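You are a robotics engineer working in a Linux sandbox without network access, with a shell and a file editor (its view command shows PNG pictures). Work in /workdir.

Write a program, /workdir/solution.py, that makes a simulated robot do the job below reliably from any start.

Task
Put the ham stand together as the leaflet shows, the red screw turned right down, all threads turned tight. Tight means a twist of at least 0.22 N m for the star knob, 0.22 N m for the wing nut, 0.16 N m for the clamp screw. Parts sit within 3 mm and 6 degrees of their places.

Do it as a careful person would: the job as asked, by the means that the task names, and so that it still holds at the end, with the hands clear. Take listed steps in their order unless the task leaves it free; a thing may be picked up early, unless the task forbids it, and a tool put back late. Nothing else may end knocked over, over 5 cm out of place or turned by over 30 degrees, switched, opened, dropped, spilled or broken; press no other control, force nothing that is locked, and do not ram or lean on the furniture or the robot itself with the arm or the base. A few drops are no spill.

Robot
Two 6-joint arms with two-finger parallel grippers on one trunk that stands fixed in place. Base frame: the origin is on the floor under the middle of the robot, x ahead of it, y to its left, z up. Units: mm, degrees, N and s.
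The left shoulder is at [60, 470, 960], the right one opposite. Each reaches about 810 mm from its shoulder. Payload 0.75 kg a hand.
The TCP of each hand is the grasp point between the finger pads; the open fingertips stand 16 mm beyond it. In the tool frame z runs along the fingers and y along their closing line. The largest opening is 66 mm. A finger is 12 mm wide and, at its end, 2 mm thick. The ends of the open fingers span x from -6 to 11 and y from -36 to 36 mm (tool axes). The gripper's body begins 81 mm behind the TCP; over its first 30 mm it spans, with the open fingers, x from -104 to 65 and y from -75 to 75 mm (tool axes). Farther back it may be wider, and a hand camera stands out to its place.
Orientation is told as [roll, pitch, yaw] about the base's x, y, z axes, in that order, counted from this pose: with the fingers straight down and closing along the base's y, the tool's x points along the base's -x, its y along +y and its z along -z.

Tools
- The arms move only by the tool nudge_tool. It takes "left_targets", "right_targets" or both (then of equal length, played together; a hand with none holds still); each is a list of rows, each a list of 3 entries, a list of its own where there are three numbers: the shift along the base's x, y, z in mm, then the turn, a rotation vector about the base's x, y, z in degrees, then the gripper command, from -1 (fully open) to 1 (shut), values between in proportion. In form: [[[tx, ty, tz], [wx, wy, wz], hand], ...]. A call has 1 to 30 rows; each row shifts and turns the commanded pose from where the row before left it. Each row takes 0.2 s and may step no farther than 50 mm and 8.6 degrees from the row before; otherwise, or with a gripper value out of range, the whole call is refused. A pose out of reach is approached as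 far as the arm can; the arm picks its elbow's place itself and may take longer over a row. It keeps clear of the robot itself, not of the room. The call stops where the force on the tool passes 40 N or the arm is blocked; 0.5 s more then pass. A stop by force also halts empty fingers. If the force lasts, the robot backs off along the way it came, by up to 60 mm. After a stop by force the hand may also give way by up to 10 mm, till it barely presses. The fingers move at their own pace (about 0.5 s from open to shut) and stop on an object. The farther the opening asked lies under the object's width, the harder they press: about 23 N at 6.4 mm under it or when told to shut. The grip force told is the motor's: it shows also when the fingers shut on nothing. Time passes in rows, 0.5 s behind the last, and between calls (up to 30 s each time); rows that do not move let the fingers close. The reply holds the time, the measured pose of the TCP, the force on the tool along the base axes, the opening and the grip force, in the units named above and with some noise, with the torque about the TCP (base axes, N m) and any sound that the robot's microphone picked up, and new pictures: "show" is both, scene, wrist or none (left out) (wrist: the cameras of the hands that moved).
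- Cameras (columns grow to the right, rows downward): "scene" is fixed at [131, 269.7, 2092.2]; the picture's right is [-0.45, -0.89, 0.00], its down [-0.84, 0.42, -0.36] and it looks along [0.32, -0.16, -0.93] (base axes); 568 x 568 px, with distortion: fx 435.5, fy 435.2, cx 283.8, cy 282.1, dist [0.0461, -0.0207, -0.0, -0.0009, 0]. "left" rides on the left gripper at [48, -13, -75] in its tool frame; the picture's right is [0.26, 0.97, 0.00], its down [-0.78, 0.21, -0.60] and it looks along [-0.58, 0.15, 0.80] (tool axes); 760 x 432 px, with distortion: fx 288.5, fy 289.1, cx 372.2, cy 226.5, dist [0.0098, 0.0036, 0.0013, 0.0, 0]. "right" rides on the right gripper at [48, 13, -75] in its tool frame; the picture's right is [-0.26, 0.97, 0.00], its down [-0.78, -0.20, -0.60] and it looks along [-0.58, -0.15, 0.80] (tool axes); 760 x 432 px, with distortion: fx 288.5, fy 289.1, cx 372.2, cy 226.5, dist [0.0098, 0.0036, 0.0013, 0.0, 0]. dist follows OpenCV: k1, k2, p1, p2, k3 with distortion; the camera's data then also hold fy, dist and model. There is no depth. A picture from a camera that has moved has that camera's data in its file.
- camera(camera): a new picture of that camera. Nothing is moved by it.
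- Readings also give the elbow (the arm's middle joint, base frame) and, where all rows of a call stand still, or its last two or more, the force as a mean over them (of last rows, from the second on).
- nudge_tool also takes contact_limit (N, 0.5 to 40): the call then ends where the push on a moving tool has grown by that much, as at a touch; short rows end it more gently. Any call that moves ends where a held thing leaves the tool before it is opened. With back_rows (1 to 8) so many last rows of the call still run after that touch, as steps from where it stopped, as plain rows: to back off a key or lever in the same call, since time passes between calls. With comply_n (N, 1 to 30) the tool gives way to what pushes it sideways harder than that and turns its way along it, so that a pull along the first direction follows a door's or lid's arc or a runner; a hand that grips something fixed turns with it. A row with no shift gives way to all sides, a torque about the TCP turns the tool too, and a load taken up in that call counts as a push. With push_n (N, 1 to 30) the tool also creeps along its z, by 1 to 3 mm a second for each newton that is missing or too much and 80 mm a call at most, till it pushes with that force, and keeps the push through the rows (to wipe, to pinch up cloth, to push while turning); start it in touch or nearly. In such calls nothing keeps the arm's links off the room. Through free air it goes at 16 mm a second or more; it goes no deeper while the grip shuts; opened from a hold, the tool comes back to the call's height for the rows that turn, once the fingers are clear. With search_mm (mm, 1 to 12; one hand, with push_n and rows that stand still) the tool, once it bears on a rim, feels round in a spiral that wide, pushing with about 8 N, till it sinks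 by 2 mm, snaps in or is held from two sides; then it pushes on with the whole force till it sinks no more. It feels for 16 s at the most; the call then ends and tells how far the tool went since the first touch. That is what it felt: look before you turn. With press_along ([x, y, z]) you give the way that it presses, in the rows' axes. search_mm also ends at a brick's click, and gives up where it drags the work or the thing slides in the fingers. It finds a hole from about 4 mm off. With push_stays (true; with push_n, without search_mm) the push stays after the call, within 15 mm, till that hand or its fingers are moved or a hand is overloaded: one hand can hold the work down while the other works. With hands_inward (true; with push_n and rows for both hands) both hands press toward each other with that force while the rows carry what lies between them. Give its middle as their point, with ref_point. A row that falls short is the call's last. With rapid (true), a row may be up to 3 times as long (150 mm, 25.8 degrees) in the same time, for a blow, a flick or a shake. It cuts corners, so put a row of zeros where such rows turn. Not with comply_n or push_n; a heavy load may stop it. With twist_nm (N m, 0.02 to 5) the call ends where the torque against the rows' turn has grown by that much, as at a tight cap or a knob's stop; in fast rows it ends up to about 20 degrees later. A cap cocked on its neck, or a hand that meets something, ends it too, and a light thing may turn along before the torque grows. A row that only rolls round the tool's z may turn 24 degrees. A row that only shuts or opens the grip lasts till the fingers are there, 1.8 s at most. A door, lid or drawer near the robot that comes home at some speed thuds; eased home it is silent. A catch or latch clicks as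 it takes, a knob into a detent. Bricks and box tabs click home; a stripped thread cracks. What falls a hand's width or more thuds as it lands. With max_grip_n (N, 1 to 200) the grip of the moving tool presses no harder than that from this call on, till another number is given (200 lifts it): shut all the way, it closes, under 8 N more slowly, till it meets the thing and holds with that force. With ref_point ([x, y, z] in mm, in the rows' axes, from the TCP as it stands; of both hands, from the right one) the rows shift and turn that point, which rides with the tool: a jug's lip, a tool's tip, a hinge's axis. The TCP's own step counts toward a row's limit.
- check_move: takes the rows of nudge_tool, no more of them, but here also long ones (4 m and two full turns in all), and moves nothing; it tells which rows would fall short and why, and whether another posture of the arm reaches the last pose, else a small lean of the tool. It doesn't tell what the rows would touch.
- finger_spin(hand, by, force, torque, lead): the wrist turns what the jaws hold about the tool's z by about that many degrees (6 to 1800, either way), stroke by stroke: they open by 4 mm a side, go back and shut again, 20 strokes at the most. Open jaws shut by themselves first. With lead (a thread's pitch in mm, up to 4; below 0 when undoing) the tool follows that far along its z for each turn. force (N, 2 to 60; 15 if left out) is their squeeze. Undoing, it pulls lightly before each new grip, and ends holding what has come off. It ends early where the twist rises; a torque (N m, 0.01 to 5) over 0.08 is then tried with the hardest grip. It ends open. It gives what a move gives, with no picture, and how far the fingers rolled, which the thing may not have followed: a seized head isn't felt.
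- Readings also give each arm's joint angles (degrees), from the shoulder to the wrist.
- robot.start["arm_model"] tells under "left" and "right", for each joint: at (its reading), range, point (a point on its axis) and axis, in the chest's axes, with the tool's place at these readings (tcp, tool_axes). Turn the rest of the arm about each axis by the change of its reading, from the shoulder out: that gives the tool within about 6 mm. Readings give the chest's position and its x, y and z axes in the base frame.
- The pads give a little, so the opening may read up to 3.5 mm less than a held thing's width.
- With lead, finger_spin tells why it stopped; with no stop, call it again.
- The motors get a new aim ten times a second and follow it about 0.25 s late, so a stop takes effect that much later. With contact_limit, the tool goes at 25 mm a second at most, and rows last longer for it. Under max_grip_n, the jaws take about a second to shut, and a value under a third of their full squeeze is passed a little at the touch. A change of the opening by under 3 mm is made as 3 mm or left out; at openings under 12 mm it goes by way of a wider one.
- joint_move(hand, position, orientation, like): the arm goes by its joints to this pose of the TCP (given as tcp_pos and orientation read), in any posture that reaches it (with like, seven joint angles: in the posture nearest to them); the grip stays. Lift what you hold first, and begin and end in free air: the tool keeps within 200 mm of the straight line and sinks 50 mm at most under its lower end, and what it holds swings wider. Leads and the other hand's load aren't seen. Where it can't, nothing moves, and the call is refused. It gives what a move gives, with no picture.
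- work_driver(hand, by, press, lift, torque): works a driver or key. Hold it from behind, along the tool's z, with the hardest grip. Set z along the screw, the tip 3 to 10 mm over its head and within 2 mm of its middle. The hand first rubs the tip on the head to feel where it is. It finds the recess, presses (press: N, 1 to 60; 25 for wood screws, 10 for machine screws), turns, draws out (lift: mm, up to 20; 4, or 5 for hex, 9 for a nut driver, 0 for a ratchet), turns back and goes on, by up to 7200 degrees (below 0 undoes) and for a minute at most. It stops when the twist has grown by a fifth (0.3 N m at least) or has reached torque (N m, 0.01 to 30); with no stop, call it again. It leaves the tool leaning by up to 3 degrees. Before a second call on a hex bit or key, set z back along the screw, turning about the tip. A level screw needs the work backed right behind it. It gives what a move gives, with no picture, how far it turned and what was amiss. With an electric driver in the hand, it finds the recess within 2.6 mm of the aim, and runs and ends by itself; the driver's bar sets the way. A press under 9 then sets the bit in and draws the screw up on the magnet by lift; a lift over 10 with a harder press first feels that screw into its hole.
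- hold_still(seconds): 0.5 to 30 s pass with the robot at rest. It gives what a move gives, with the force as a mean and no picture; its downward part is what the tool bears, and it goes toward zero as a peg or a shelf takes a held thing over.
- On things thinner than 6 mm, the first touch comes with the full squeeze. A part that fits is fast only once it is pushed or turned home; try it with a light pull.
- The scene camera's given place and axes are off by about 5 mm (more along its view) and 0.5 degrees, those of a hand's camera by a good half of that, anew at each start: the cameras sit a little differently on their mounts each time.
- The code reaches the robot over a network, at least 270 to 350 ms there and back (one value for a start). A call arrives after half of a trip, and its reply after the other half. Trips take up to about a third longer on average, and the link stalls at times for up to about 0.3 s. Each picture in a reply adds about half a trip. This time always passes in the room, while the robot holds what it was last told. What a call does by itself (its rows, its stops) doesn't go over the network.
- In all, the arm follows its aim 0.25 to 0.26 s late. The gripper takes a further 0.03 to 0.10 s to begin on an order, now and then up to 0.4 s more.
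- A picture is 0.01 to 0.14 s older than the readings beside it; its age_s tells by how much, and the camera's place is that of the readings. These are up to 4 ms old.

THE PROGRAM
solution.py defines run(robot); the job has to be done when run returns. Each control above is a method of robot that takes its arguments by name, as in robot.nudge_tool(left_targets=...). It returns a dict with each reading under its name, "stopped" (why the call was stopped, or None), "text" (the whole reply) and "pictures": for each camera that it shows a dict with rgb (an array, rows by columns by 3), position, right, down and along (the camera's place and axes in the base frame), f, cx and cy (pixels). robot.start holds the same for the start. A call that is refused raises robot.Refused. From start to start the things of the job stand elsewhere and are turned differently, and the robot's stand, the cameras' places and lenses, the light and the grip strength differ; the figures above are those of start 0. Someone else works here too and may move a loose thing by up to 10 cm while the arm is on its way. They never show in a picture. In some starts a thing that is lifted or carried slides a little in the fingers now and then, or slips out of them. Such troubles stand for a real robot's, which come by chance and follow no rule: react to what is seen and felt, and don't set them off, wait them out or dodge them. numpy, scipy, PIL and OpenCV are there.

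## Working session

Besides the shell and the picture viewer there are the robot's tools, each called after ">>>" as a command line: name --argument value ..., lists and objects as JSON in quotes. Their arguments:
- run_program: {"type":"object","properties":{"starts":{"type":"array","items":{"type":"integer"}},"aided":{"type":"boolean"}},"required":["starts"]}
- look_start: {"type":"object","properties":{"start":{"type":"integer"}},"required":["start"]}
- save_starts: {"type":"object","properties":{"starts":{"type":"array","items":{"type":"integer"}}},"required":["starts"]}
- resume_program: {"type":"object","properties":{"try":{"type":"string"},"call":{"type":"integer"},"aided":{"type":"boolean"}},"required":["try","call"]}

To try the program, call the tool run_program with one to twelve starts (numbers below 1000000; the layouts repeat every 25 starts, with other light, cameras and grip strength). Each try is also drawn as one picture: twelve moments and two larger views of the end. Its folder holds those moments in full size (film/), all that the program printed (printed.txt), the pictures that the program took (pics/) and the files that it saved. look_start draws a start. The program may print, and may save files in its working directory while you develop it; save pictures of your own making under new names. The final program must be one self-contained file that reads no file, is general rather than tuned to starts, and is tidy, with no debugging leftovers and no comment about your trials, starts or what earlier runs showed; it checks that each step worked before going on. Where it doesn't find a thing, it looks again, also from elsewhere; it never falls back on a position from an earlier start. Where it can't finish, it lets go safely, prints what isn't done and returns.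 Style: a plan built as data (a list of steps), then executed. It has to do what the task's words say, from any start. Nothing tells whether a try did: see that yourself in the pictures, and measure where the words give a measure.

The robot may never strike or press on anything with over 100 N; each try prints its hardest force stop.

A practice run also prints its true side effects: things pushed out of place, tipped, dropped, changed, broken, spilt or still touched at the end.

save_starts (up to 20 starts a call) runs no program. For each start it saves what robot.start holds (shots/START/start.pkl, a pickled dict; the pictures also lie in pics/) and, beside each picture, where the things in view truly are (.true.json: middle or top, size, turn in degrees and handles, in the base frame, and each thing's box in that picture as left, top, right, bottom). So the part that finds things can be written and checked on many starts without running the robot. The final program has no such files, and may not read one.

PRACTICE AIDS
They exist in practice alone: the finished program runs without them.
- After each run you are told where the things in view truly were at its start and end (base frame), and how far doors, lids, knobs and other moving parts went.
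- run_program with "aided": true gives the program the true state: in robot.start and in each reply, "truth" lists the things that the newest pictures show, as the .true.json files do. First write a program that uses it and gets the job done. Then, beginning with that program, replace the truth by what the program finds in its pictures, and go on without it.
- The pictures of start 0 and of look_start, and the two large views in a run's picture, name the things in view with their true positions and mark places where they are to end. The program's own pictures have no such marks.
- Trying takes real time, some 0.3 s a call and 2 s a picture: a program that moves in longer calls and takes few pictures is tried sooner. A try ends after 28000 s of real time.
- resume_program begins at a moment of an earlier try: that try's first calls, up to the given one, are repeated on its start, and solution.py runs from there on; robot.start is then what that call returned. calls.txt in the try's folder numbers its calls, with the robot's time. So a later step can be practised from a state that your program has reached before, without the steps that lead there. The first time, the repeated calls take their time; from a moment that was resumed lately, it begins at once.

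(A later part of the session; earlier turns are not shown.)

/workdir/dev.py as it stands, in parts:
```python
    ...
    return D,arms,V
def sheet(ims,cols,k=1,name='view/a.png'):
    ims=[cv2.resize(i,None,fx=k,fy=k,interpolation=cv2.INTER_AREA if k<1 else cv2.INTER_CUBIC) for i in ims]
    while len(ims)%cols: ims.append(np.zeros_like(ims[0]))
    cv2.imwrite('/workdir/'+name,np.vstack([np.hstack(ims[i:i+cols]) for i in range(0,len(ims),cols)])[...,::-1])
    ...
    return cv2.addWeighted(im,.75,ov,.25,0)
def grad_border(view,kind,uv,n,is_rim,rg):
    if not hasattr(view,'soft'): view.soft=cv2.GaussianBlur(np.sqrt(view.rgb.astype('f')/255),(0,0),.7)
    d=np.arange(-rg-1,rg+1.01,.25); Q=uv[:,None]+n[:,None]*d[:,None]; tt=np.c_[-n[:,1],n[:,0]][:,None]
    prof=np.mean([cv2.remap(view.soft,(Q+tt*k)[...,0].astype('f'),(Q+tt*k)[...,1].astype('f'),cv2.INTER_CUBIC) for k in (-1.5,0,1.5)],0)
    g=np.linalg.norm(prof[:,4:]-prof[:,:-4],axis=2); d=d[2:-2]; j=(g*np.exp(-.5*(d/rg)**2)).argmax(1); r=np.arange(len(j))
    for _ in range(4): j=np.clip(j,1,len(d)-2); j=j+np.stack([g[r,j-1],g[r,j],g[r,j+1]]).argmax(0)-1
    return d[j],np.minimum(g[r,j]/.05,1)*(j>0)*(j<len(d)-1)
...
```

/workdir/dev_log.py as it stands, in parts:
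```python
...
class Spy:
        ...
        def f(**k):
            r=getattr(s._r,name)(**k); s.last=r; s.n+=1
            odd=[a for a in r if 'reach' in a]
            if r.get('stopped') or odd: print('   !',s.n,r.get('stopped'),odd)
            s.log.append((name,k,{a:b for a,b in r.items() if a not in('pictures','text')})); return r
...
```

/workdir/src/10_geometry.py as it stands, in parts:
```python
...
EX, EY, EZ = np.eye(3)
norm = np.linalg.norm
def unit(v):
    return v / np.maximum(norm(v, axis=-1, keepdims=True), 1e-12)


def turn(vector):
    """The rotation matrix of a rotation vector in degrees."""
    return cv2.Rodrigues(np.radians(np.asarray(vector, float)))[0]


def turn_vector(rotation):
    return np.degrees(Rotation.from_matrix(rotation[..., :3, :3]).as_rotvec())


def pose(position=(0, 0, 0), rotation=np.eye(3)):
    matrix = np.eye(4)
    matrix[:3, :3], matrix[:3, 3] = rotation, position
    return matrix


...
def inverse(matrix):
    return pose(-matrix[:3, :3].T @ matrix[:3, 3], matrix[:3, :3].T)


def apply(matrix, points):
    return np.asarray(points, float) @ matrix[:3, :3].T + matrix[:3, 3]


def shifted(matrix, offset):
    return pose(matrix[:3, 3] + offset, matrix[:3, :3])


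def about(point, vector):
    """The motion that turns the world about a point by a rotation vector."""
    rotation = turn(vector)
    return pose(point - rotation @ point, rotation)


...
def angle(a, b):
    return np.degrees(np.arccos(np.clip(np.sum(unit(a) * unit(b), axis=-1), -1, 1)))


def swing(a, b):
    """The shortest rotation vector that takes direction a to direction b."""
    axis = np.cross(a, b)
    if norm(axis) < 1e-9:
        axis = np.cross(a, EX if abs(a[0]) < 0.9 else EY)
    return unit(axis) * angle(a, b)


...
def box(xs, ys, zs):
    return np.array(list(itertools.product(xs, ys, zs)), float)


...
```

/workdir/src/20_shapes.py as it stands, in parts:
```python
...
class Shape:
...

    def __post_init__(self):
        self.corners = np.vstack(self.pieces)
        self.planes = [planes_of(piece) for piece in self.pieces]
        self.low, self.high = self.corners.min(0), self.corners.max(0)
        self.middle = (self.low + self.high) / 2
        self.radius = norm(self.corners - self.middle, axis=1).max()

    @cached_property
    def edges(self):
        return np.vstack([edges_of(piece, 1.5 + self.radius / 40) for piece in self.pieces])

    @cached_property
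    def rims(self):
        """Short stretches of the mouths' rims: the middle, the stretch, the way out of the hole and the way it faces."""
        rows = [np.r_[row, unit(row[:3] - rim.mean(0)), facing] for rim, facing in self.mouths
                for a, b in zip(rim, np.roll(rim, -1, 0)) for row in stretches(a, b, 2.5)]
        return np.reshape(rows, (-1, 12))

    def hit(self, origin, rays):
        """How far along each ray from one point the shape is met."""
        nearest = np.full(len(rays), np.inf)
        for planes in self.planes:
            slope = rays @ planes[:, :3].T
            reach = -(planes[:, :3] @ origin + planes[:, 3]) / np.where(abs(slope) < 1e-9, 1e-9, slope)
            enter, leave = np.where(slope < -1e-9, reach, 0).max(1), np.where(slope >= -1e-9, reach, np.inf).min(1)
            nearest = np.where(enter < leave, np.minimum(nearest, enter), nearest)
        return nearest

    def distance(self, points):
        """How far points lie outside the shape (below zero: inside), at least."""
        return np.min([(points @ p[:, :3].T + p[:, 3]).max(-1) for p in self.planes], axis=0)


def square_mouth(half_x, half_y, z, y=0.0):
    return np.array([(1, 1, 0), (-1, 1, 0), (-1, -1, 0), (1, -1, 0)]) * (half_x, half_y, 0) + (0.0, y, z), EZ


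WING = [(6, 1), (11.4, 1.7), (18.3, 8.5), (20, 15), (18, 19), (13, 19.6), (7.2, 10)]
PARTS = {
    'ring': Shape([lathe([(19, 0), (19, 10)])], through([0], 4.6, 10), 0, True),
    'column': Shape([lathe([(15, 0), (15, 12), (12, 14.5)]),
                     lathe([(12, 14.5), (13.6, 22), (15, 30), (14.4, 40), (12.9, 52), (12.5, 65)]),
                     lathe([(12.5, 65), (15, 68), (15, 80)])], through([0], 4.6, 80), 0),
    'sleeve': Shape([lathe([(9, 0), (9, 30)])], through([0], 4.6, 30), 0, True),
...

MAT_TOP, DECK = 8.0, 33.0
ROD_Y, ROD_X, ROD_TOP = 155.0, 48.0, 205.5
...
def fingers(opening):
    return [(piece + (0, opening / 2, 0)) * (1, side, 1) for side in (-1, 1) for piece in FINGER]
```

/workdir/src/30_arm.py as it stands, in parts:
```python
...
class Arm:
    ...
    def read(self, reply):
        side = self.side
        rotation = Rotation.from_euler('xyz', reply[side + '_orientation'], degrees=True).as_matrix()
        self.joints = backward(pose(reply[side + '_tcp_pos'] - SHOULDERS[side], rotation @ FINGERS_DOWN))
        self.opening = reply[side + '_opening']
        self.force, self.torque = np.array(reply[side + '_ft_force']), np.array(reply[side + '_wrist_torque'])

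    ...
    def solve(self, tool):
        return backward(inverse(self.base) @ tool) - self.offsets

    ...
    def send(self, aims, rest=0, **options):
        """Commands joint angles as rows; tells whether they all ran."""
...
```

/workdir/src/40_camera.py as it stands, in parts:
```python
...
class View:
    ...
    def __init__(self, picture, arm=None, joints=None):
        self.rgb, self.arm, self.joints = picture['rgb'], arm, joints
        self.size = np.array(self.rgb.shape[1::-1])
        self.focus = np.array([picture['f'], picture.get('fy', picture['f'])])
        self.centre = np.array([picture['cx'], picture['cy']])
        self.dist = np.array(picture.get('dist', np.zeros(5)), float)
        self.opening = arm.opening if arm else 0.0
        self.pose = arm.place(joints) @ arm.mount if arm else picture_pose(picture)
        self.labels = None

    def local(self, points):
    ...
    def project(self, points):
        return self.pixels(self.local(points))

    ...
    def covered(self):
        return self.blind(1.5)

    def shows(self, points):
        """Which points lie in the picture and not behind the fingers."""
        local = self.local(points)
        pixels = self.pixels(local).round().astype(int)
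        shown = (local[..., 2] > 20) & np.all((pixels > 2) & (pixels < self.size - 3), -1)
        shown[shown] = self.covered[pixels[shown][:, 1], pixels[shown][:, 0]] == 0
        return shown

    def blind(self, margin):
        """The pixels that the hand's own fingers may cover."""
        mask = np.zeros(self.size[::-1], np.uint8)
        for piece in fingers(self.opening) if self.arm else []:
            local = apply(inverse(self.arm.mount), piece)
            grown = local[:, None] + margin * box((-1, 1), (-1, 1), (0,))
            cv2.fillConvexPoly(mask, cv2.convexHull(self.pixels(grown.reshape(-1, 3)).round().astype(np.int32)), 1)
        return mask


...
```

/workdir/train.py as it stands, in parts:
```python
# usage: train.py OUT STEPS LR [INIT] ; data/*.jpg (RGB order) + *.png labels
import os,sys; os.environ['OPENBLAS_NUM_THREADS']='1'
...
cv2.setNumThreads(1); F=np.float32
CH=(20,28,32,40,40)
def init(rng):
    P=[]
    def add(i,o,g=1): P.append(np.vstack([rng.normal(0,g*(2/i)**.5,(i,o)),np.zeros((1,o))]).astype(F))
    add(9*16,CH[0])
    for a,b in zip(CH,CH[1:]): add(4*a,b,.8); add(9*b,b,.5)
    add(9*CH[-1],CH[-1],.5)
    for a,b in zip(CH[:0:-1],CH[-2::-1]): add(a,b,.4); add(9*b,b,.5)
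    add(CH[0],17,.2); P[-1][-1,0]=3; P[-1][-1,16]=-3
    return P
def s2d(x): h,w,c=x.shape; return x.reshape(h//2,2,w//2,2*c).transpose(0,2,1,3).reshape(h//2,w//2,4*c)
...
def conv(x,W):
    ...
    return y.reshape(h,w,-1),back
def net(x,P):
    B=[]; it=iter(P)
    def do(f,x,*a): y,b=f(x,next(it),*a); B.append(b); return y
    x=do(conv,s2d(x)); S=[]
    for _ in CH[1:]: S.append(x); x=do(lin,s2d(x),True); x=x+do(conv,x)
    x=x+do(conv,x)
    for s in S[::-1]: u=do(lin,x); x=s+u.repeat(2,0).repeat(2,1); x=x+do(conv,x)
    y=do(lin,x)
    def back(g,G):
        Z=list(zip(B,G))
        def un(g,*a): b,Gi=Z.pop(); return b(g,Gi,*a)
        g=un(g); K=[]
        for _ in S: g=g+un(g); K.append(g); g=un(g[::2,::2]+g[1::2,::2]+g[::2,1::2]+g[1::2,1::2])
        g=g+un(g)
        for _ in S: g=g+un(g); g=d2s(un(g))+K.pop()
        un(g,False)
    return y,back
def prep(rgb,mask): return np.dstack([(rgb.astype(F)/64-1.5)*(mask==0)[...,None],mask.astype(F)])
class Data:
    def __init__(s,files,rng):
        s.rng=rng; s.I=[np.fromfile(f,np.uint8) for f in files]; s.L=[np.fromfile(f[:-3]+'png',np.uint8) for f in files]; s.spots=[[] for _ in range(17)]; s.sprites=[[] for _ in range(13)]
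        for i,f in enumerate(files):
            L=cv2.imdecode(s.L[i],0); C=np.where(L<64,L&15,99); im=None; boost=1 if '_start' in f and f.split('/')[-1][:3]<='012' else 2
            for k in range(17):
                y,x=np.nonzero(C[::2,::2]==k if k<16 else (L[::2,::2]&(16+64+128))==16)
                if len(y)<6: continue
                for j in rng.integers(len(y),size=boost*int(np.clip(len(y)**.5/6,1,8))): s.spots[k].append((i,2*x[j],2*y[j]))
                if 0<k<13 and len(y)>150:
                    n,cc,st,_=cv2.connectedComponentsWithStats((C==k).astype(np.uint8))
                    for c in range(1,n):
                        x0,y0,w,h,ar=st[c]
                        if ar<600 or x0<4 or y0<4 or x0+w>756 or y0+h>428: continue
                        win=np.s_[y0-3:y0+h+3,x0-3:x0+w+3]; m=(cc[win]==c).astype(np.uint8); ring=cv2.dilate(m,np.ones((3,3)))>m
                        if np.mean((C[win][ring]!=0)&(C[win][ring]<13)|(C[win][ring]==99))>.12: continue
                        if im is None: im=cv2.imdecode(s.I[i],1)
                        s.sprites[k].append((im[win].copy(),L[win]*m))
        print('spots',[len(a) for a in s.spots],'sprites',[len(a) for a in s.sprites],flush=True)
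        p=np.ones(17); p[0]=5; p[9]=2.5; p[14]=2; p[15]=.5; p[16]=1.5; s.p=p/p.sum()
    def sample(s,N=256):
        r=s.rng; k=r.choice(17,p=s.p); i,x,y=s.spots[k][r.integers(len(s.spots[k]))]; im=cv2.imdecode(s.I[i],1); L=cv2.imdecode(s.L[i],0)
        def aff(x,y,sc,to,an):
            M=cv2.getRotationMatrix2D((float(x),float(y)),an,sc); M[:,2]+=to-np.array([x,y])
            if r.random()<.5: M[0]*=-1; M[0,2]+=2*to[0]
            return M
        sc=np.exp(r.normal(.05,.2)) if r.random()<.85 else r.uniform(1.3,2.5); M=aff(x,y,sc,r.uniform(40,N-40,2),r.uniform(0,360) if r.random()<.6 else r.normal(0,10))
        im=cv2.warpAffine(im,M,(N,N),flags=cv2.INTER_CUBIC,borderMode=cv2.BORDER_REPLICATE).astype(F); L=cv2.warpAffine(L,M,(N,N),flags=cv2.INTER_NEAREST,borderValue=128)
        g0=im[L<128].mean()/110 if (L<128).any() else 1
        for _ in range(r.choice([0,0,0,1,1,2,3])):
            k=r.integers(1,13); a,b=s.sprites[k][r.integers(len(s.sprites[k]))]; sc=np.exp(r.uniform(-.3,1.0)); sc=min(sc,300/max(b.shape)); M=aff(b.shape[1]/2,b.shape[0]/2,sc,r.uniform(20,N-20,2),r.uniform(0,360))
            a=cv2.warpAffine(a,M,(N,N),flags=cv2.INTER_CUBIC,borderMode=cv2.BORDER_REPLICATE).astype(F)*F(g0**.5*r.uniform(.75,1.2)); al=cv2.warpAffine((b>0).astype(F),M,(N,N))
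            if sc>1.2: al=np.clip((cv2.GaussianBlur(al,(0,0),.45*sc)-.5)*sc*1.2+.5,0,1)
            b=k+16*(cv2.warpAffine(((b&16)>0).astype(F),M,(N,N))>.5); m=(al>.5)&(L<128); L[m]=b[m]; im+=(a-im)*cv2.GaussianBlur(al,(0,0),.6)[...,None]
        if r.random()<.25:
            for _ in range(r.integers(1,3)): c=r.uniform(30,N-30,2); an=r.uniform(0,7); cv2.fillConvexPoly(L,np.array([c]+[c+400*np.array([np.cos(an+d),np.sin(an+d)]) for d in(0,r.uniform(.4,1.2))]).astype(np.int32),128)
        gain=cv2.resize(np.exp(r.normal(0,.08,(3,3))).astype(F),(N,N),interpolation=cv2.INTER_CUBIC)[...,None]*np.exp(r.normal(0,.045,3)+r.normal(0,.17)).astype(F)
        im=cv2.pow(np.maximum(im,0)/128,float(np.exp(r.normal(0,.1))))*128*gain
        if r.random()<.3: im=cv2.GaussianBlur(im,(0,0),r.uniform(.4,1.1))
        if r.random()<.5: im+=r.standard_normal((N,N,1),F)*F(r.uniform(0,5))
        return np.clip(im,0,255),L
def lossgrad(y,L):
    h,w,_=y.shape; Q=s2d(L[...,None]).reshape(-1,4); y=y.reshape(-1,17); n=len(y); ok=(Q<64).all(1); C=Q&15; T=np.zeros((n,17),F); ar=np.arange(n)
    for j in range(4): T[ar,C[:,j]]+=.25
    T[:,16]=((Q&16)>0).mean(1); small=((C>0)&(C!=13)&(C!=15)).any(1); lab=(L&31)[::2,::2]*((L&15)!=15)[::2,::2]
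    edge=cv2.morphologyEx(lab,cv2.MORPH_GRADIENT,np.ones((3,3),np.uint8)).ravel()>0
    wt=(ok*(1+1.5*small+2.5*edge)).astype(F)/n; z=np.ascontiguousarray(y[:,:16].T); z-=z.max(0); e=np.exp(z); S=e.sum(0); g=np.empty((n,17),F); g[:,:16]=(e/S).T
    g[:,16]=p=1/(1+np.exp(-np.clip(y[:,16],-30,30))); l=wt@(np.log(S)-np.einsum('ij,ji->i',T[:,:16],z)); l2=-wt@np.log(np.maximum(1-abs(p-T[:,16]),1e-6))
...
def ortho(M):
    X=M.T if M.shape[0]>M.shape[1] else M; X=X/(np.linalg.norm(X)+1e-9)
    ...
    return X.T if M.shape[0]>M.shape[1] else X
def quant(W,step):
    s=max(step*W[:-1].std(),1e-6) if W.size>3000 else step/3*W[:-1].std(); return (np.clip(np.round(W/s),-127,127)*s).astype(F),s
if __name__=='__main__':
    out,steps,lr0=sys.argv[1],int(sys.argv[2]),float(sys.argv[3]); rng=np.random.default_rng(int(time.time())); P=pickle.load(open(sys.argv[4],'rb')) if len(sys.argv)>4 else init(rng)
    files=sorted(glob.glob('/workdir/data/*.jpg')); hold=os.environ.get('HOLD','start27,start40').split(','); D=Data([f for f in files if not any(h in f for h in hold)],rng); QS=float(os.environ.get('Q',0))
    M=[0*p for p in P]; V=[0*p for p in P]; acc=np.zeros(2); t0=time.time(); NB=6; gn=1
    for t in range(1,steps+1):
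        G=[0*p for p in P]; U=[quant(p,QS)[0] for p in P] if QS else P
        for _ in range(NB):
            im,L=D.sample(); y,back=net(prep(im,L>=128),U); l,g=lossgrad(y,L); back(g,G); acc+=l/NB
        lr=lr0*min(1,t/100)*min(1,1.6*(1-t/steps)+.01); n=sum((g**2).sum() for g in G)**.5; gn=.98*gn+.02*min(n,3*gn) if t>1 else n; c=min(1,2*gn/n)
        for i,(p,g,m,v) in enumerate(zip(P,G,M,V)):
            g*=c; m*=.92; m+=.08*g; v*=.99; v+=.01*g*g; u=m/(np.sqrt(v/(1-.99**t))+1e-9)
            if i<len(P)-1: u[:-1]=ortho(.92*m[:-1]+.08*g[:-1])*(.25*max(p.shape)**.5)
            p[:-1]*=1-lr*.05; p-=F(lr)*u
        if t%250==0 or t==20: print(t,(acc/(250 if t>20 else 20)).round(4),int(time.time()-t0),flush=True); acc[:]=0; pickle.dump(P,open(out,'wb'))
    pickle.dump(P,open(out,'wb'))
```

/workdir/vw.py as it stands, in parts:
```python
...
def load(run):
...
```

```bash
cd /workdir; cat > src/38_net.py <<'E'


# ---------------------------------------------------------------------------------------------
# A small U-net tells for each 2 x 2 pixels what they show, and whether it is the mouth of a hole.
# ---------------------------------------------------------------------------------------------
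LABELS = ['nothing', *PARTS, 'board', 'post', 'leaflet', 'hole']


@cache
def network():
    """The layers as matrices, the last row of each being its bias."""
    stream, layers = io.BytesIO(lzma.decompress(base64.b85decode(''.join(WEIGHTS.split())))), []
    while header := stream.read(12):
        rows, columns, scale = np.frombuffer(header, np.float32)
        layers.append(scale * np.frombuffer(stream.read(int(rows * columns)), np.int8).reshape(int(rows), -1))
    return layers


def segment(rgb, masked):
    """For each label a picture of half the size: its chance, from 0 to 255."""
    layers = iter(network())

    def mix(x):
        weights = next(layers)
        return x @ weights[:-1] + weights[-1]

    def convolve(x):
        weights, (height, width, depth), wide = next(layers), x.shape, np.pad(x, ((1, 1), (1, 1), (0, 0)))
        total = sum(wide[k // 3:, k % 3:][:height, :width] @ weights[k * depth:(k + 1) * depth] for k in range(9))
        return np.maximum(total + weights[-1], 0)

    def fold(x):
        return np.dstack([x[::2, ::2], x[::2, 1::2], x[1::2, ::2], x[1::2, 1::2]])

    rows, columns = masked.shape
    x = np.tile(np.float32([0, 0, 0, 1]), (rows + -rows % 32, columns + -columns % 32, 1))
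    x[:rows, :columns] = np.dstack([(rgb / 64 - 1.5) * (masked == 0)[..., None], masked])
    x, skips = convolve(fold(x)), []
    for _ in range(4):
        skips.append(x)
        x = np.maximum(mix(fold(x)), 0)
        x += convolve(x)
    x += convolve(x)
    for skip in reversed(skips):
        x = skip + mix(x).repeat(2, 0).repeat(2, 1)
        x += convolve(x)
    scores = np.moveaxis(mix(x)[:rows // 2, :columns // 2], 2, 0)
    chances = np.concatenate([softmax(scores[:-1], axis=0), expit(scores[-1:])])
    return dict(zip(LABELS, np.ascontiguousarray(chances * 255 + 0.5).astype(np.uint8)))
E
cat > src/00_head.py <<'E'
import base64
import io
import itertools
import lzma
from dataclasses import dataclass, field
from functools import cache, cached_property

import cv2
import numpy as np
from scipy.linalg import block_diag
from scipy.spatial import ConvexHull
from scipy.spatial.transform import Rotation
from scipy.special import expit, softmax

E
cat > export.py <<'E'
import sys,pickle,lzma,base64,textwrap,numpy as np
from train import quant
P=pickle.load(open(sys.argv[1],'rb')); step=float(sys.argv[2]); b=b''
for W in P:
    Q,s=quant(W,step); b+=np.float32([*W.shape,s]).tobytes()+np.round(Q/s).astype(np.int8).tobytes()
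z=lzma.compress(b,filters=[dict(id=lzma.FILTER_LZMA2,preset=9|lzma.PRESET_EXTREME,lc=0,lp=0,pb=0)]); t=base64.b85encode(z).decode()
open('/workdir/src/99_weights.py','w').write('\n\n# The U-net\'s weights: 8-bit matrices, packed with LZMA and written in base 85.\nWEIGHTS = """\n'+'\n'.join(t[i:i+120] for i in range(0,len(t),120))+'\n"""\n'); print(len(b),len(t))
E
python - <<'E'
p='/workdir/src/40_camera.py'; s=open(p).read()
s=s.replace("        self.labels = None\n","")
s=s.replace('''    def shows(self, points):
        """Which points lie in the picture and not behind the fingers."""
        local = self.local(points)
        pixels = self.pixels(local).round().astype(int)
        shown = (local[..., 2] > 20) & np.all((pixels > 2) & (pixels < self.size - 3), -1)
        shown[shown] = self.covered[pixels[shown][:, 1], pixels[shown][:, 0]] == 0
        return shown
''','''    @cached_property
    def clear(self):
        """The pixels that lie well away from the fingers and the picture's edge."""
        return cv2.erode(1 - self.covered, np.ones((5, 5), np.uint8), borderValue=0)

    @cached_property
    def labels(self):
        return segment(self.rgb, self.covered)

    def is_clear(self, pixels):
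        column, row = np.moveaxis(np.clip(pixels + 0.5, 0, self.size - 1).astype(int), -1, 0)
        return self.clear[row, column] > 0

    def shows(self, points):
        local = self.local(points)
        return (local[..., 2] > 20) & self.is_clear(self.pixels(local))

    def chance(self, label, pixels):
        """How likely it is that a grid of pixels shows this."""
        return cv2.remap(self.labels[label], np.float32((pixels - 0.5) / 2), None, cv2.INTER_LINEAR) / 255

    def border(self, label, pixels, normals, is_rim, reach):
        """How many pixels along its normal the label's border lies from each pixel, and how much that counts."""
        steps = np.outer(reach, np.linspace(-1.5, 1.5, 31))
        lines = pixels[:, None] + normals[:, None] * steps[..., None]
        inside = np.where(is_rim[:, None], self.chance('hole', lines), self.chance(label, lines)) - 0.5
        before, after = inside[:, :-1], inside[:, 1:]
        places = steps[:, :-1] + 0.1 * reach[:, None] * before / np.maximum(before - after, 1e-6)
        places[(before <= 0) | (after > 0) | ~self.is_clear(lines[:, 1:])] = np.inf
        offset = places[np.arange(len(places)), abs(places).argmin(1)]
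        found = offset < np.inf
        return np.where(found, offset, 2 * reach * np.sign(inside[:, 15])), np.where(found, 1.0, 0.2)
''')
s=s.replace("for piece in fingers(self.opening) if self.arm else []:","for piece in fingers(self.opening):")
open(p,'w').write(s)
E
cat > src/55_fit.py <<'E'


# ---------------------------------------------------------------------------------------------
# Finding things in pictures and fitting their outlines.
# ---------------------------------------------------------------------------------------------
def outline(shape, placement, view, blockers=()):
    """What a view should show of a shape's silhouette and rims: points, pixels, normals, lengths and which are rims."""
    eye = apply(inverse(placement), view.pose[:3, 3])
    edges, rims = shape.edges, shape.rims
    edges = edges[(edges[:, 6:9] @ eye + edges[:, 9] > 0) != (edges[:, 10:13] @ eye + edges[:, 13] > 0)]
    rims = rims[np.sum(unit(eye - rims[:, :3]) * rims[:, 9:], 1) > 0.35]
    points, stretch = np.vstack([edges[:, :3], rims[:, :3]]), np.vstack([edges[:, 3:6], rims[:, 3:6]])
    is_rim = np.arange(len(points)) >= len(edges)
    out = unit(np.cross(points - eye, stretch))
    out *= np.sign(np.sum(out * np.vstack([edges[:, 6:9] + edges[:, 10:13], rims[:, 6:9]]), 1))[:, None]
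    distance = norm(points - eye, axis=1)
    own = shape.hit(eye, unit(points + out * (distance * ~is_rim / view.focus[0])[:, None] - eye))
    points, ahead, beside = (apply(placement, points + step) for step in (0, stretch, out))
    shown = np.where(is_rim, own > distance - 1, own == np.inf) & view.shows(points)
    for other, place in blockers:
        back = inverse(place)
        origin, rays = apply(back, view.pose[:3, 3]), unit(points - view.pose[:3, 3]) @ back[:3, :3].T
        near = shown & (norm(other.middle - origin) ** 2 - (rays @ (other.middle - origin)) ** 2 < other.radius ** 2)
        if near.any():
            shown[near] = other.hit(origin, rays[near]) > distance[near] - 2
    pixels, ahead, beside = view.project(np.array([points, ahead, beside])[:, shown])
    normals = unit((ahead - pixels)[:, ::-1] * (1, -1))
    normals *= np.sign(np.sum(normals * (beside - pixels), 1))[:, None]
    return points[shown], pixels, normals, norm(ahead - pixels, axis=1), is_rim[shown]


def misfits(model, placement, views, reach, blockers):
    """For each bit of outline: its point, the way out, how far out its border lies (mm), its trust, length and blur."""
    rows = [np.zeros((0, 10))]
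    for view, (label, shape) in itertools.product(views, model.items()):
        others = [(other, placement) for other in model.values() if other is not shape]
        points, pixels, normals, length, is_rim = outline(shape, placement, view, [*blockers, *others])
        if len(points):
            local = view.local(points)
            pixel = local[:, 2] / view.focus[0]
            offset, trust = view.border(label, pixels, normals, is_rim, np.maximum(reach / pixel, 2.5))
            out = np.c_[normals, -np.sum(normals * local[:, :2], 1) / local[:, 2]] @ view.pose[:3, :3].T
            rows.append(np.c_[points, out, offset * pixel, trust, length * pixel, np.hypot(0.2, 0.5 * pixel)])
    return np.vstack(rows)


@dataclass
class Fit:
    pose: np.ndarray
    share: float        # how much of the outline lies on a border in the pictures
    length: float       # mm of outline in sight


def refine(model, placement, views, spread, reaches=(8, 4, 2, 1.2, 1.2), blockers=(), axes=np.eye(3)):
    """Moves a model (shapes by label) onto the pictures; spread is how far it may shift and turn along the axes."""
    start, middle = placement, next(iter(model.values())).middle
    prior = block_diag(axes, axes) @ np.diag(np.asarray(spread, float) ** -2) @ block_diag(axes, axes).T
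    for reach in reaches:
        rows, centre = misfits(model, placement, views, reach, blockers), apply(placement, middle)
        slope = np.c_[rows[:, 3:6], np.radians(np.cross(rows[:, :3] - centre, rows[:, 3:6]))]
        offset, trust, length, blur = rows[:, 6:].T
        gone = np.r_[centre - apply(start, middle), turn_vector(placement[:3, :3] @ start[:3, :3].T)]
        step = np.zeros(6)
        for tolerance in (1.5, 0.7, 0.4, 0.3):
            scale = np.maximum(tolerance * reach, 1.5 * blur)
            weight = trust * length / 10 / blur ** 2 / (1 + ((offset - slope @ step) / scale) ** 2)
            step = np.linalg.solve(slope.T @ (slope * weight[:, None]) + prior, slope.T @ (weight * offset) - prior @ gone)
        placement = shifted(about(centre, step[3:]) @ placement, step[:3])
    fitting = trust / (1 + ((offset - slope @ step) / (2.5 * blur)) ** 4)
    return Fit(placement, np.sum(fitting * length / blur) / (np.sum(length / blur) + 1e-9), length.sum())


def hulls(views):
    """For each kind of part the points over the counter that most views see as such, with their votes."""
    grid = np.mgrid[-140:290:5, -720:720:5, 3:90:6].reshape(3, -1).T.astype(np.float32)
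    votes = np.zeros((len(LABELS), len(grid)), np.uint8)
    for view in views:
        local = view.local(grid)
        cells = np.nonzero((local[:, 2] > 20) & (norm(local, axis=1) < 750) & (abs(local[:, 0]) < 1.5 * local[:, 2]))[0]
        pixels = view.pixels(local[cells])
        clear = view.is_clear(pixels)
        column, row = (pixels[clear] / 2).astype(int).T
        votes[np.argmax([view.labels[label] for label in LABELS[:-1]], axis=0)[row, column], cells[clear]] += 1
    against, found = votes[[LABELS.index(label) for label in ('nothing', 'board', 'leaflet')]].sum(0), {}
    for kind in PARTS:
        own = votes[LABELS.index(kind)]
        likely = (own >= 2) & (own > against)
        found[kind] = grid[likely], own[likely] - 0.9 * against[likely]
    return found


def best_views(views, point, count):
    """The nearest views that show a point, from as many sides as may be."""
    views, chosen = [view for view in views if view.shows(point + box((-8, 8), (-8, 8), (0,))).sum() > 1], []
    while views and len(chosen) < count:
        def worth(view):
            sight = point - view.pose[:3, 3]
            return min([angle(sight, point - other.pose[:3, 3]) for other in chosen] + [35]) / norm(sight) ** 2
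        chosen.append(max(views, key=worth))
        views.remove(chosen[-1])
    return chosen


def identify(kind, centre, views, blockers):
    """The pose of a part whose bulk lies about a point, whichever way up it is."""
    shape, model, loose = PARTS[kind], {kind: PARTS[kind]}, (15, 15, 15, 25, 25, 25)
    views = best_views(views, centre, 6)
    guesses = [pose(centre - rotation @ shape.bulk, rotation) for rotation in attitudes(kind, LIES[kind], 30)]
    fits = [refine(model, guess, views[:3], loose, (14, 8, 5, 3), blockers) for guess in guesses]
    fits = [refine(model, fit.pose, views, loose, (5, 3, 2, 1.2, 1.2), blockers)
            for fit in sorted(fits, key=lambda fit: -fit.share)[:5]]
    return max(fits, key=lambda fit: fit.share)


def detect(kind, hull, views, known, blockers):
    """The best fit for a part of this kind that is none of the known ones (poses), or None."""
    shape, (points, votes), fits = PARTS[kind], hull, []
    for placement in known:
        votes = votes * (shape.distance(apply(inverse(placement), points)) > 7)
    while len(fits) < 3 and np.sum(votes) > 3 and not any(fit.share > 0.7 for fit in fits):
        strong = points[np.argsort(-votes)[:200]]
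        centre = max(strong, key=lambda point: votes @ (norm(points - point, axis=1) < 12))
        for reach in (1.5, 1.2, 1.0):
            near = norm(points - centre, axis=1) < reach * shape.radius
            centre = np.average(points[near], axis=0, weights=votes[near] ** 2 + 1e-9)
        fit = identify(kind, centre, views, blockers)
        apart = all(norm(apply(fit.pose, shape.middle) - apply(other, shape.middle)) > 8 for other in known)
        fits.append(fit if apart and fit.length > 3 * shape.radius else Fit(fit.pose, 0, 0))
        votes = votes * ~near
    best = max(fits, key=lambda fit: fit.share, default=None)
    return best if best and best.share > 0.45 else None
E
python - <<'E'
p='/workdir/src/20_shapes.py'; s=open(p).read()
s=s.replace('''    @cached_property
    def edges(self):''','''    @cached_property
    def bulk(self):
        """The middle of its volume."""
        return np.average([piece.mean(0) for piece in self.pieces], axis=0,
                          weights=[ConvexHull(piece).volume for piece in self.pieces])

    @cached_property
    def skin(self):
        return skin(self.pieces, 4.0)

    @cached_property
    def edges(self):''')
s=s.replace('''MAT_TOP, DECK =''','''# The ways a part may be found lying, as the direction in its frame that points up.
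UP, DOWN, SIDE = (0, 0, 1), (0, 0, -1), (0, 1, 0)
LIES = {'ring': [UP, SIDE], 'column': [UP, DOWN, SIDE], 'sleeve': [UP, SIDE], 'yoke': [UP, DOWN, SIDE],
        'bar': [UP, SIDE], 'knob': [UP, DOWN, SIDE], 'screw': [UP, DOWN, SIDE, (1, 1, 0)], 'foot': [UP, DOWN, SIDE, (1, 0, -4)],
        'nut': [UP, DOWN, SIDE, (1, 1.7, 0), (-1, 1.7, 0)], 'cradle': [UP, DOWN, SIDE, (-1.1, 0, 1)],
        'dish': [UP, DOWN], 'pin': [UP, SIDE]}


def attitudes(kind, ups, step):
    """The distinct rotations, so many degrees apart, in which one of these directions of a part points up."""
    found, symmetry = [], PARTS[kind].symmetry
    for up in unit(np.array(ups, float)):
        period = 360 if abs(up[2]) < 1 else 360 / symmetry if symmetry else step
        found += [turn(yaw * EZ) @ turn(swing(up, EZ)) for yaw in np.arange(0, period, step)]
    return found


MAT_TOP, DECK =''')
open(p,'w').write(s)
E
sed -i 's/^def grad_border(view,kind,uv,n,is_rim,rg):/def grad_border(view,kind,uv,n,is_rim,rg):\n    rg=round(float(np.median(rg))*4)\/4/' dev.py
sleep 240; cat train1.log; python -c "
import json;b=json.load(open('boards.json'));print({k:(round(v[0]+2),round(v[1]-5)) for k,v in b.items()})"
```

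```text
spots [9279, 1267, 2233, 1053, 1811, 1612, 1293, 558, 2174, 865, 1486, 1697, 1080, 5210, 1504, 5387, 2522] sprites [0, 238, 328, 220, 150, 106, 284, 118, 84, 127, 74, 61, 131]
20 [2.0164 0.1221] 3
250 [1.359  0.0776] 42
500 [1.2409 0.0564] 86
750 [1.1689 0.059 ] 129
1000 [1.1346 0.0573] 172
1250 [1.071  0.0518] 214
1500 [1.0423 0.0494] 256
1750 [0.9951 0.0481] 299
2000 [0.9872 0.0556] 341
2250 [1.0033 0.0511] 384
2500 [0.9879 0.0489] 428
2750 [0.9183 0.0485] 472
3000 [0.9906 0.0496] 516
3250 [0.9526 0.0472] 558
3500 [0.9601 0.0487] 600
3750 [0.9316 0.0472] 643
{'0': (523, 0), '1': (473, 0), '2': (423, 100), '3': (473, 50), '4': (423, -50), '5': (423, 100), '6': (423, 100), '7': (573, 50), '8': (473, 0), '9': (423, 0), '10': (473, 100), '11': (373, 100), '12': (473, 0), '13': (523, -50), '14': (423, 100), '15': (423, 100), '16': (523, -50), '17': (423, 50), '18': (473, 0), '19': (373, 200), '20': (423, 50), '21': (523, 0), '22': (523, 50), '23': (473, 0), '24': (423, 100)}
```

```bash
cd /workdir; cat > tvis.py <<'E'
from train import *
COL=np.array([(0,0,0),(0,255,255),(255,128,0),(128,255,128),(255,255,0),(0,128,255),(255,0,255),(255,0,0),(0,255,0),(255,255,255),(128,0,255),(0,128,128),(255,128,128),(128,96,0),(128,200,255),(90,90,60)],np.uint8)
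rng=np.random.default_rng(1); P=pickle.load(open(sys.argv[1],'rb')); D=Data(sorted(glob.glob('data/*start27*.jpg')+glob.glob('data/*start40*.jpg')),rng); ims=[]
for i in range(12):
    im,L=D.sample(); x=prep(im,L>=128); y,back=net(x,P); c=COL[L&15].copy(); c[L>=64]=40
    ims.append(np.hstack([im.astype(np.uint8)*(L<128)[...,None],c,COL[y[...,:16].argmax(2)].repeat(2,0).repeat(2,1)])[::2,::2])
cv2.imwrite('view/a.png',np.vstack([np.hstack(ims[i:i+3]) for i in range(0,12,3)])[...,::-1])
l,g=lossgrad(y,L); G=[0*p for p in P]; back(g,G)
for i in range(len(P)):
    d=G[i]/np.linalg.norm(G[i])*2e-3; f=lambda s:lossgrad(net(x,[p+s*d if j==i else p for j,p in enumerate(P)])[0],L)[0]@[1,1.5]
    print(i,round(float((f(1)-f(-1))/2/(d*G[i]).sum()),2),P[i].std().round(3),end=' | ')
E
rm -f view/*.png; python tvis.py net1.pkl
```

```text
spots [832, 119, 176, 99, 167, 120, 118, 79, 184, 69, 128, 135, 99, 441, 134, 464, 210] sprites [0, 23, 34, 20, 10, 11, 27, 15, 13, 18, 13, 7, 18]
0 1.01 0.227 | 1 0.96 0.172 | 2 0.98 0.155 | 3 0.98 0.148 | 4 1.0 0.146 | 5 0.99 0.138 | 6 1.0 0.143 | 7 0.99 0.108 | 8 1.0 0.137 | 9 1.0 0.132 | 10 1.0 0.089 | 11 1.0 0.151 | 12 1.0 0.079 | 13 1.0 0.158 | 14 1.0 0.078 | 15 1.0 0.158 | 16 1.0 0.105 | 17 1.0 0.143 | 18 1.0 0.267 | 
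```

View /workdir/view/a.png

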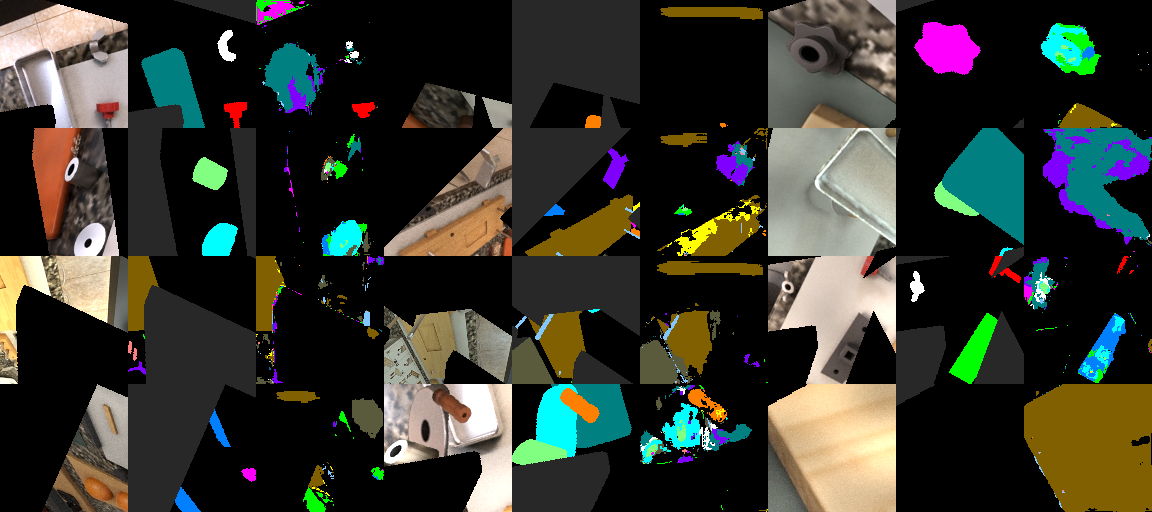

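```bash
cd /workdir; pkill -f train.py; python - <<'E'
s=open('train.py').read()
s=s.replace("CH=(20,28,32,40,40)","E=lambda k,d:type(d)(os.environ.get(k,d))\nCH=eval(E('CH','(20,28,32,40,40)')); MIX=np.array([[.55,4,-2.5],[.55,-4,-2.5],[.55,0,5]],F)")
s=s.replace("def prep(rgb,mask): return np.dstack([(rgb.astype(F)/64-1.5)*(mask==0)[...,None],mask.astype(F)])",
"""def prep(rgb,mask):
    x=cv2.log((rgb.astype(F)+12)/100)@MIX if E('LOG',1) else rgb.astype(F)/64-1.5
    return np.dstack([x*(mask==0)[...,None],mask.astype(F)])""")
s=s.replace("def sample(s,N=256):","def sample(s,N=E('N',256),plain=False):").replace("for _ in range(r.choice([0,0,0,1,1,2,3])):","for _ in range(0 if plain else r.choice([0,0,0,0,1,1,2])):").replace("sc=np.exp(r.uniform(-.3,1.0)); sc=min(sc,300/max(b.shape))","sc=np.exp(r.uniform(-.3,.6)); sc=min(sc,200/max(b.shape))")
s=s.replace("if r.random()<.25:\n","if r.random()<.12 and not plain:\n").replace("r.normal(0,.045,3)+r.normal(0,.17)","r.normal(0,.02,3)+r.normal(0,.15)")
s=s.replace("NB=6;","NB=E('NB',6); DV=Data([f for f in files if any(h in f for h in hold)] or files[::20],np.random.default_rng(0)); VAL=[DV.sample(256,True) for _ in range(150)]; VAL=[(a.astype(np.uint8),b) for a,b in VAL]; del DV;")
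s=s.replace("if t%250==0 or t==20: print(t,(acc/(250 if t>20 else 20)).round(4),int(time.time()-t0),flush=True)","if t%EV==0: print(t,(acc/EV).round(4),np.mean([lossgrad(net(prep(a,b>=128),U)[0],b)[0] for a,b in VAL],0).round(4),int(time.time()-t0),flush=True)").replace("QS=float(","EV=E('EV',500); QS=float(")
s=s.replace("        print('spots'","        if E('VERB',0): print('spots'")
open('train.py','w').write(s)
E
(LOG=1 python train.py /tmp/a.pkl 1500 0.004 > ta.log; LOG=1 N=160 NB=15 python train.py /tmp/a.pkl 1500 0.004 > tc.log ) 2>&1 &
(LOG=0 python train.py /tmp/b.pkl 1500 0.004 > tb.log; LOG=1 python train.py /tmp/b.pkl 1500 0.0015 > td.log) 2>&1 &
sleep 575; tail t?.log
```

```text
==> ta.log <==
500 [1.1594 0.067 ] [0.8832 0.05  ] 96
1000 [0.9098 0.0515] [0.7159 0.0413] 193
1500 [0.7488 0.0413] [0.5938 0.0383] 293

==> tb.log <==
500 [1.1567 0.0698] [0.8913 0.0524] 99
1000 [0.9011 0.0526] [0.723  0.0432] 198
1500 [0.7447 0.0415] [0.5946 0.0389] 298

==> tc.log <==
500 [1.6935 0.0971] [0.8035 0.0442] 111
1000 [1.3191 0.0734] [0.657  0.0425] 221

==> td.log <==
500 [1.1757 0.0712] [0.8686 0.0553] 96
1000 [0.8616 0.0525] [0.67  0.044] 189
```

```bash
cd /workdir; while pgrep -f train.py >/dev/null; do sleep 3; done; tail -n 2 tc.log td.log
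```

```text
==> tc.log <==
1000 [1.3191 0.0734] [0.657  0.0425] 221
1500 [1.1022 0.064 ] [0.5419 0.0393] 334

==> td.log <==
1000 [0.8616 0.0525] [0.67  0.044] 189
1500 [0.7637 0.0451] [0.6058 0.0388] 284
```

```bash
cd /workdir; python - <<'E'
s=open('train.py').read()
a=s.index('def init(rng)'); b=s.index('def s2d')
s=s[:a]+'''EQ=E('EQ',4)
def expand(W,kind):
    """W: (k,k,in,out/EQ) -> matrix (k*k*in, out); kinds: first (plain input), mid, head (plain output)"""
    if kind=='bias': return np.tile(W,EQ)
    if kind=='hb': return W
    if kind=='head': return np.tile(W[0,0],(EQ,1))
    f=np.concatenate([np.rot90(W if kind=='first' else np.roll(W,r*W.shape[2]//EQ,2),r) for r in range(EQ)],3)
    if kind=='first': f=f.reshape(3,2,3,2,4,-1).transpose(0,2,1,3,4,5)
    return f.reshape(-1,f.shape[-1])
def spec():
    S=[('first',6,4,CH[0],1)]
    blk=lambda c:[('mid',3,c,c,1),('mid',1,c,c,.3)]
    for a,b in zip(CH,CH[1:]): S+=[('mid',1,a,b,.7)]+blk(b)
    S+=blk(CH[-1])
    for l in range(len(CH)-2,-1,-1): S+=[('mid',1,CH[l+1],CH[l],.4)]+blk(CH[l])+([('head',1,CH[l],17,.1)] if l<3 else [])
    return S
SPEC=spec()
def init(rng):
    P=[]
    for kind,k,i,o,g in SPEC:
        sh=(k,k,i//EQ,o) if kind=='head' else (k,k,i,o//EQ); P+=[rng.normal(0,g*(2/i/k/k)**.5,sh).astype(F),np.zeros(sh[3],F)]
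    P[-1][0]=3; P[-1][16]=-3
    return P
IDX=None
def full(P):
    global IDX
    if IDX is None:
        ar=lambda p:np.arange(p.size).reshape(p.shape); IDX=[(expand(ar(P[2*j]),s[0]),expand(ar(P[2*j+1]),'hb' if s[0]=='head' else 'bias')) for j,s in enumerate(SPEC)]
    return [np.vstack([P[2*j].ravel()[a],P[2*j+1][b]]) for j,(a,b) in enumerate(IDX)]
def gather(G,P):
    out=[]
    for j,(a,b) in enumerate(IDX): out+=[np.bincount(a.ravel(),G[j][:-1].ravel()).reshape(P[2*j].shape).astype(F),np.bincount(b,G[j][-1]).astype(F)]
    return out
def up(x): return cv2.resize(x,None,fx=2,fy=2,interpolation=cv2.INTER_LINEAR)
K4=np.array([.25,.75,.75,.25],F)
def upT(g): return np.ascontiguousarray(cv2.sepFilter2D(g,-1,K4,K4,anchor=(1,1),borderType=cv2.BORDER_REPLICATE)[::2,::2])
'''+s[b:]
a=s.index('def net(x,P)'); b=s.index('def prep')
s=s[:a]+'''def net(x,P):
    B=[]; it=iter(P); M=[]
    def do(f,x,*a): y,b=f(x,next(it),*a); B.append(b); return y
    block=lambda x:x+do(lin,do(conv,x))
    x=do(conv,s2d(x)); S=[]
    for _ in CH[1:]:
        S.append(x); m=np.maximum(np.maximum(x[::2,::2],x[1::2,::2]),np.maximum(x[::2,1::2],x[1::2,1::2])); M.append((x,m)); x=block(do(lin,m))
    x=block(x); y=None
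    for l in range(len(S)-1,-1,-1):
        x=block(S[l]+up(do(lin,x)))
        if l<3: y=do(lin,x)+(0 if y is None else up(y))
    def back(gy,G):
        Z=list(zip(B,G))
        def un(g,*a): b,Gi=Z.pop(); return b(g,Gi,*a)
        K=[]; g=0
        for l in range(len(S)):
            if l<3: g=g+un(gy); gy=upT(gy)
            g=g+un(un(g)); K.append(g); g=un(upT(g))
        g=g+un(un(g))
        for _ in S:
            g=un(g+un(un(g))); x,m=M.pop(); k=K.pop(); h,w,c=m.shape
            g=k+((x.reshape(h,2,w,2,c)==m[:,None,:,None])*g[:,None,:,None]).reshape(x.shape)
        un(g,False)
    return y,back
'''+s[b:]
a=s.index('def quant'); 
s=s[:a]+'''def quant(W,step):
    s=max(np.sqrt((W**2).mean())*step*(1 if W.size>3000 else .5 if W.size>1000 else .2 if W.ndim>1 else .1),abs(W).max()/127,1e-6); return (np.round(W/s)*s).astype(F),s
if __name__=='__main__':
    import multiprocessing as mp
    out,steps,lr0=sys.argv[1],int(sys.argv[2]),float(sys.argv[3]); rng=np.random.default_rng(int(time.time())); P=pickle.load(open(sys.argv[4],'rb')) if len(sys.argv)>4 else init(rng)
    files=sorted(glob.glob('/workdir/data/*.jpg')); hold=E('HOLD','start27,start40').split(','); D=Data([f for f in files if not any(h in f for h in hold)],rng); QS=E('Q',0.); EV=E('EV',500); NB=E('NB',12)
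    DV=Data([f for f in files if any(h in f for h in hold)] or files[::20],np.random.default_rng(0)); VAL=[DV.sample(256,True) for _ in range(150)]; VAL=[(a.astype(np.uint8),b) for a,b in VAL]; del DV
    def grads(Pq,n):
        U=full(Pq); G=[0*u for u in U]; L=0
        for _ in range(n): im,lab=D.sample(); y,back=net(prep(im,lab>=128),U); l,g=lossgrad(y,lab); back(g,G); L+=l/NB
        return gather(G,Pq),L
    def worker(c):
        D.rng=np.random.default_rng(os.getpid())
        while True: c.send(grads(c.recv(),NB//2))
    two=E('TWO',0)
    if two: c1,c2=mp.Pipe(); mp.Process(target=worker,args=(c2,),daemon=True).start()
    M=[0*p for p in P]; V=[0*p for p in P]; acc=np.zeros(2); t0=time.time(); gn=1; print('params',sum(p.size for p in P),flush=True)
    for t in range(1,steps+1):
        Pq=[quant(p,QS)[0] for p in P] if QS else P
        if two: c1.send(Pq); G,l=grads(Pq,NB//2); G2,l2=c1.recv(); G=[a+b for a,b in zip(G,G2)]; l=l+l2
        else: G,l=grads(Pq,NB)
        acc+=l; lr=lr0*min(1,t/100)*min(1,1.4*(1-t/steps)+.01); n=sum((g**2).sum() for g in G)**.5; gn=.98*gn+.02*min(n,3*gn) if t>1 else n; c=min(1,2*gn/n)
        for i,(p,g,m,v) in enumerate(zip(P,G,M,V)):
            g*=c; m*=.92; m+=.08*g; v*=.99; v+=.01*g*g; u=m/(np.sqrt(v/(1-.99**t))+1e-9)
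            if p.ndim>1:
                if SPEC[i//2][0]!='head': z=(.92*m+.08*g).reshape(-1,p.shape[3]); u=(ortho(z)*(.25*max(z.shape)**.5)).reshape(p.shape)
                p*=1-lr*E('WD',.05)
            p-=F(lr)*u
        if t%EV==0: U=full(Pq); print(t,(acc/EV).round(4),np.mean([lossgrad(net(prep(a,b>=128),U)[0],b)[0] for a,b in VAL],0).round(4),int(time.time()-t0),flush=True); acc[:]=0; pickle.dump(P,open(out,'wb'))
    pickle.dump(P,open(out,'wb'))
'''
s=s.replace("E('N',256)","E('N',160)").replace("(20,28,32,40,40)","(16,32,64,80,80)").replace("r.uniform(40,N-40,2)","r.uniform(N/5,N*.8,2)")
open('train.py','w').write(s)
E
(EQ=4 python train.py /tmp/a.pkl 1500 0.004 > ta.log ) 2>&1 &
(EQ=1 CH="(16,32,40,40,40)" python train.py /tmp/b.pkl 1500 0.004 > tb.log) 2>&1 &
sleep 20; while pgrep -f train.py >/dev/null; do sleep 3; done; tail ta.log tb.log
```

```text
==> ta.log <==
params 98763
500 [1.7279 0.0979] [0.8233 0.0555] 105
1000 [1.2846 0.0721] [0.6977 0.0409] 204
1500 [1.0597 0.0599] [0.5305 0.036 ] 309

==> tb.log <==
params 133811
500 [1.6111 0.0942] [0.7865 0.0498] 93
1000 [1.1837 0.0709] [0.6337 0.0411] 183
1500 [1.0001 0.0623] [0.4595 0.0369] 271
```

```bash
cd /workdir; (EQ=4 CH="(24,48,64,80,80)" EV=1250 python train.py /tmp/a.pkl 2500 0.008 > ta.log ) 2>&1 &
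(EQ=1 CH="(16,32,40,40,40)" EV=1000 python train.py /tmp/b.pkl 3000 0.008 > tb.log) 2>&1 &
sleep 575
```

```text
(no output)
```

```bash
cd /workdir; while pgrep -f train.py >/dev/null; do sleep 3; done; tail ta.log tb.log
```

```text
==> ta.log <==
params 107217
1250 [11.3993  0.1039] [0.9828 0.0607] 321
2500 [1.3482 0.0736] [0.6986 0.0431] 624

==> tb.log <==
params 133811
1000 [1.5484 0.0902] [0.791  0.0461] 176
2000 [1.2863 0.0733] [0.6305 0.0457] 348
3000 [1.054  0.0614] [0.5035 0.0398] 522
```

```bash
cd /workdir; python - <<'E'
s=open('train.py').read()
s=s.replace('''def net(x,P):''','''def nconv(x,W):
    c=x.shape[2]; r=1/np.sqrt(np.einsum('ijk,ijk->ij',x,x)[...,None]/F(c)+F(.1)); u=x*r; y,b=conv(u,W)
    def back(g,G): g=b(g,G); return (g-u*(np.einsum('ijk,ijk->ij',g,u)[...,None]/F(c)))*r
    return y,back
NORM=E('NORM',0)
def net(x,P):''').replace("do(lin,do(conv,x))","do(lin,do(nconv if NORM else conv,x))")
open('train.py','w').write(s)
E
(EQ=4 EV=1500 python train.py /tmp/a.pkl 1500 0.0015 > ta.log;  NORM=1 EQ=4 EV=1500 python train.py /tmp/a.pkl 1500 0.003 > tc.log ) 2>&1 &
(EQ=1 CH="(16,32,40,40,40)" EV=1500 python train.py /tmp/b.pkl 1500 0.0015 > tb.log; NORM=1 EQ=1 CH="(16,32,40,40,40)" EV=1500 python train.py /tmp/b.pkl 1500 0.003 > td.log) 2>&1 &
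sleep 575
```

```text
(no output)
```

```bash
cd /workdir; while pgrep -f train.py >/dev/null; do sleep 3; done; tail -qn1 t?.log
```

```text
1500 [1.3299 0.0784] [0.5265 0.0376] 293
1500 [1.3326 0.0796] [0.5322 0.0387] 256
1500 [1.2514 0.0743] [0.4617 0.0306] 348
1500 [1.2654 0.0745] [0.484  0.0362] 300
```

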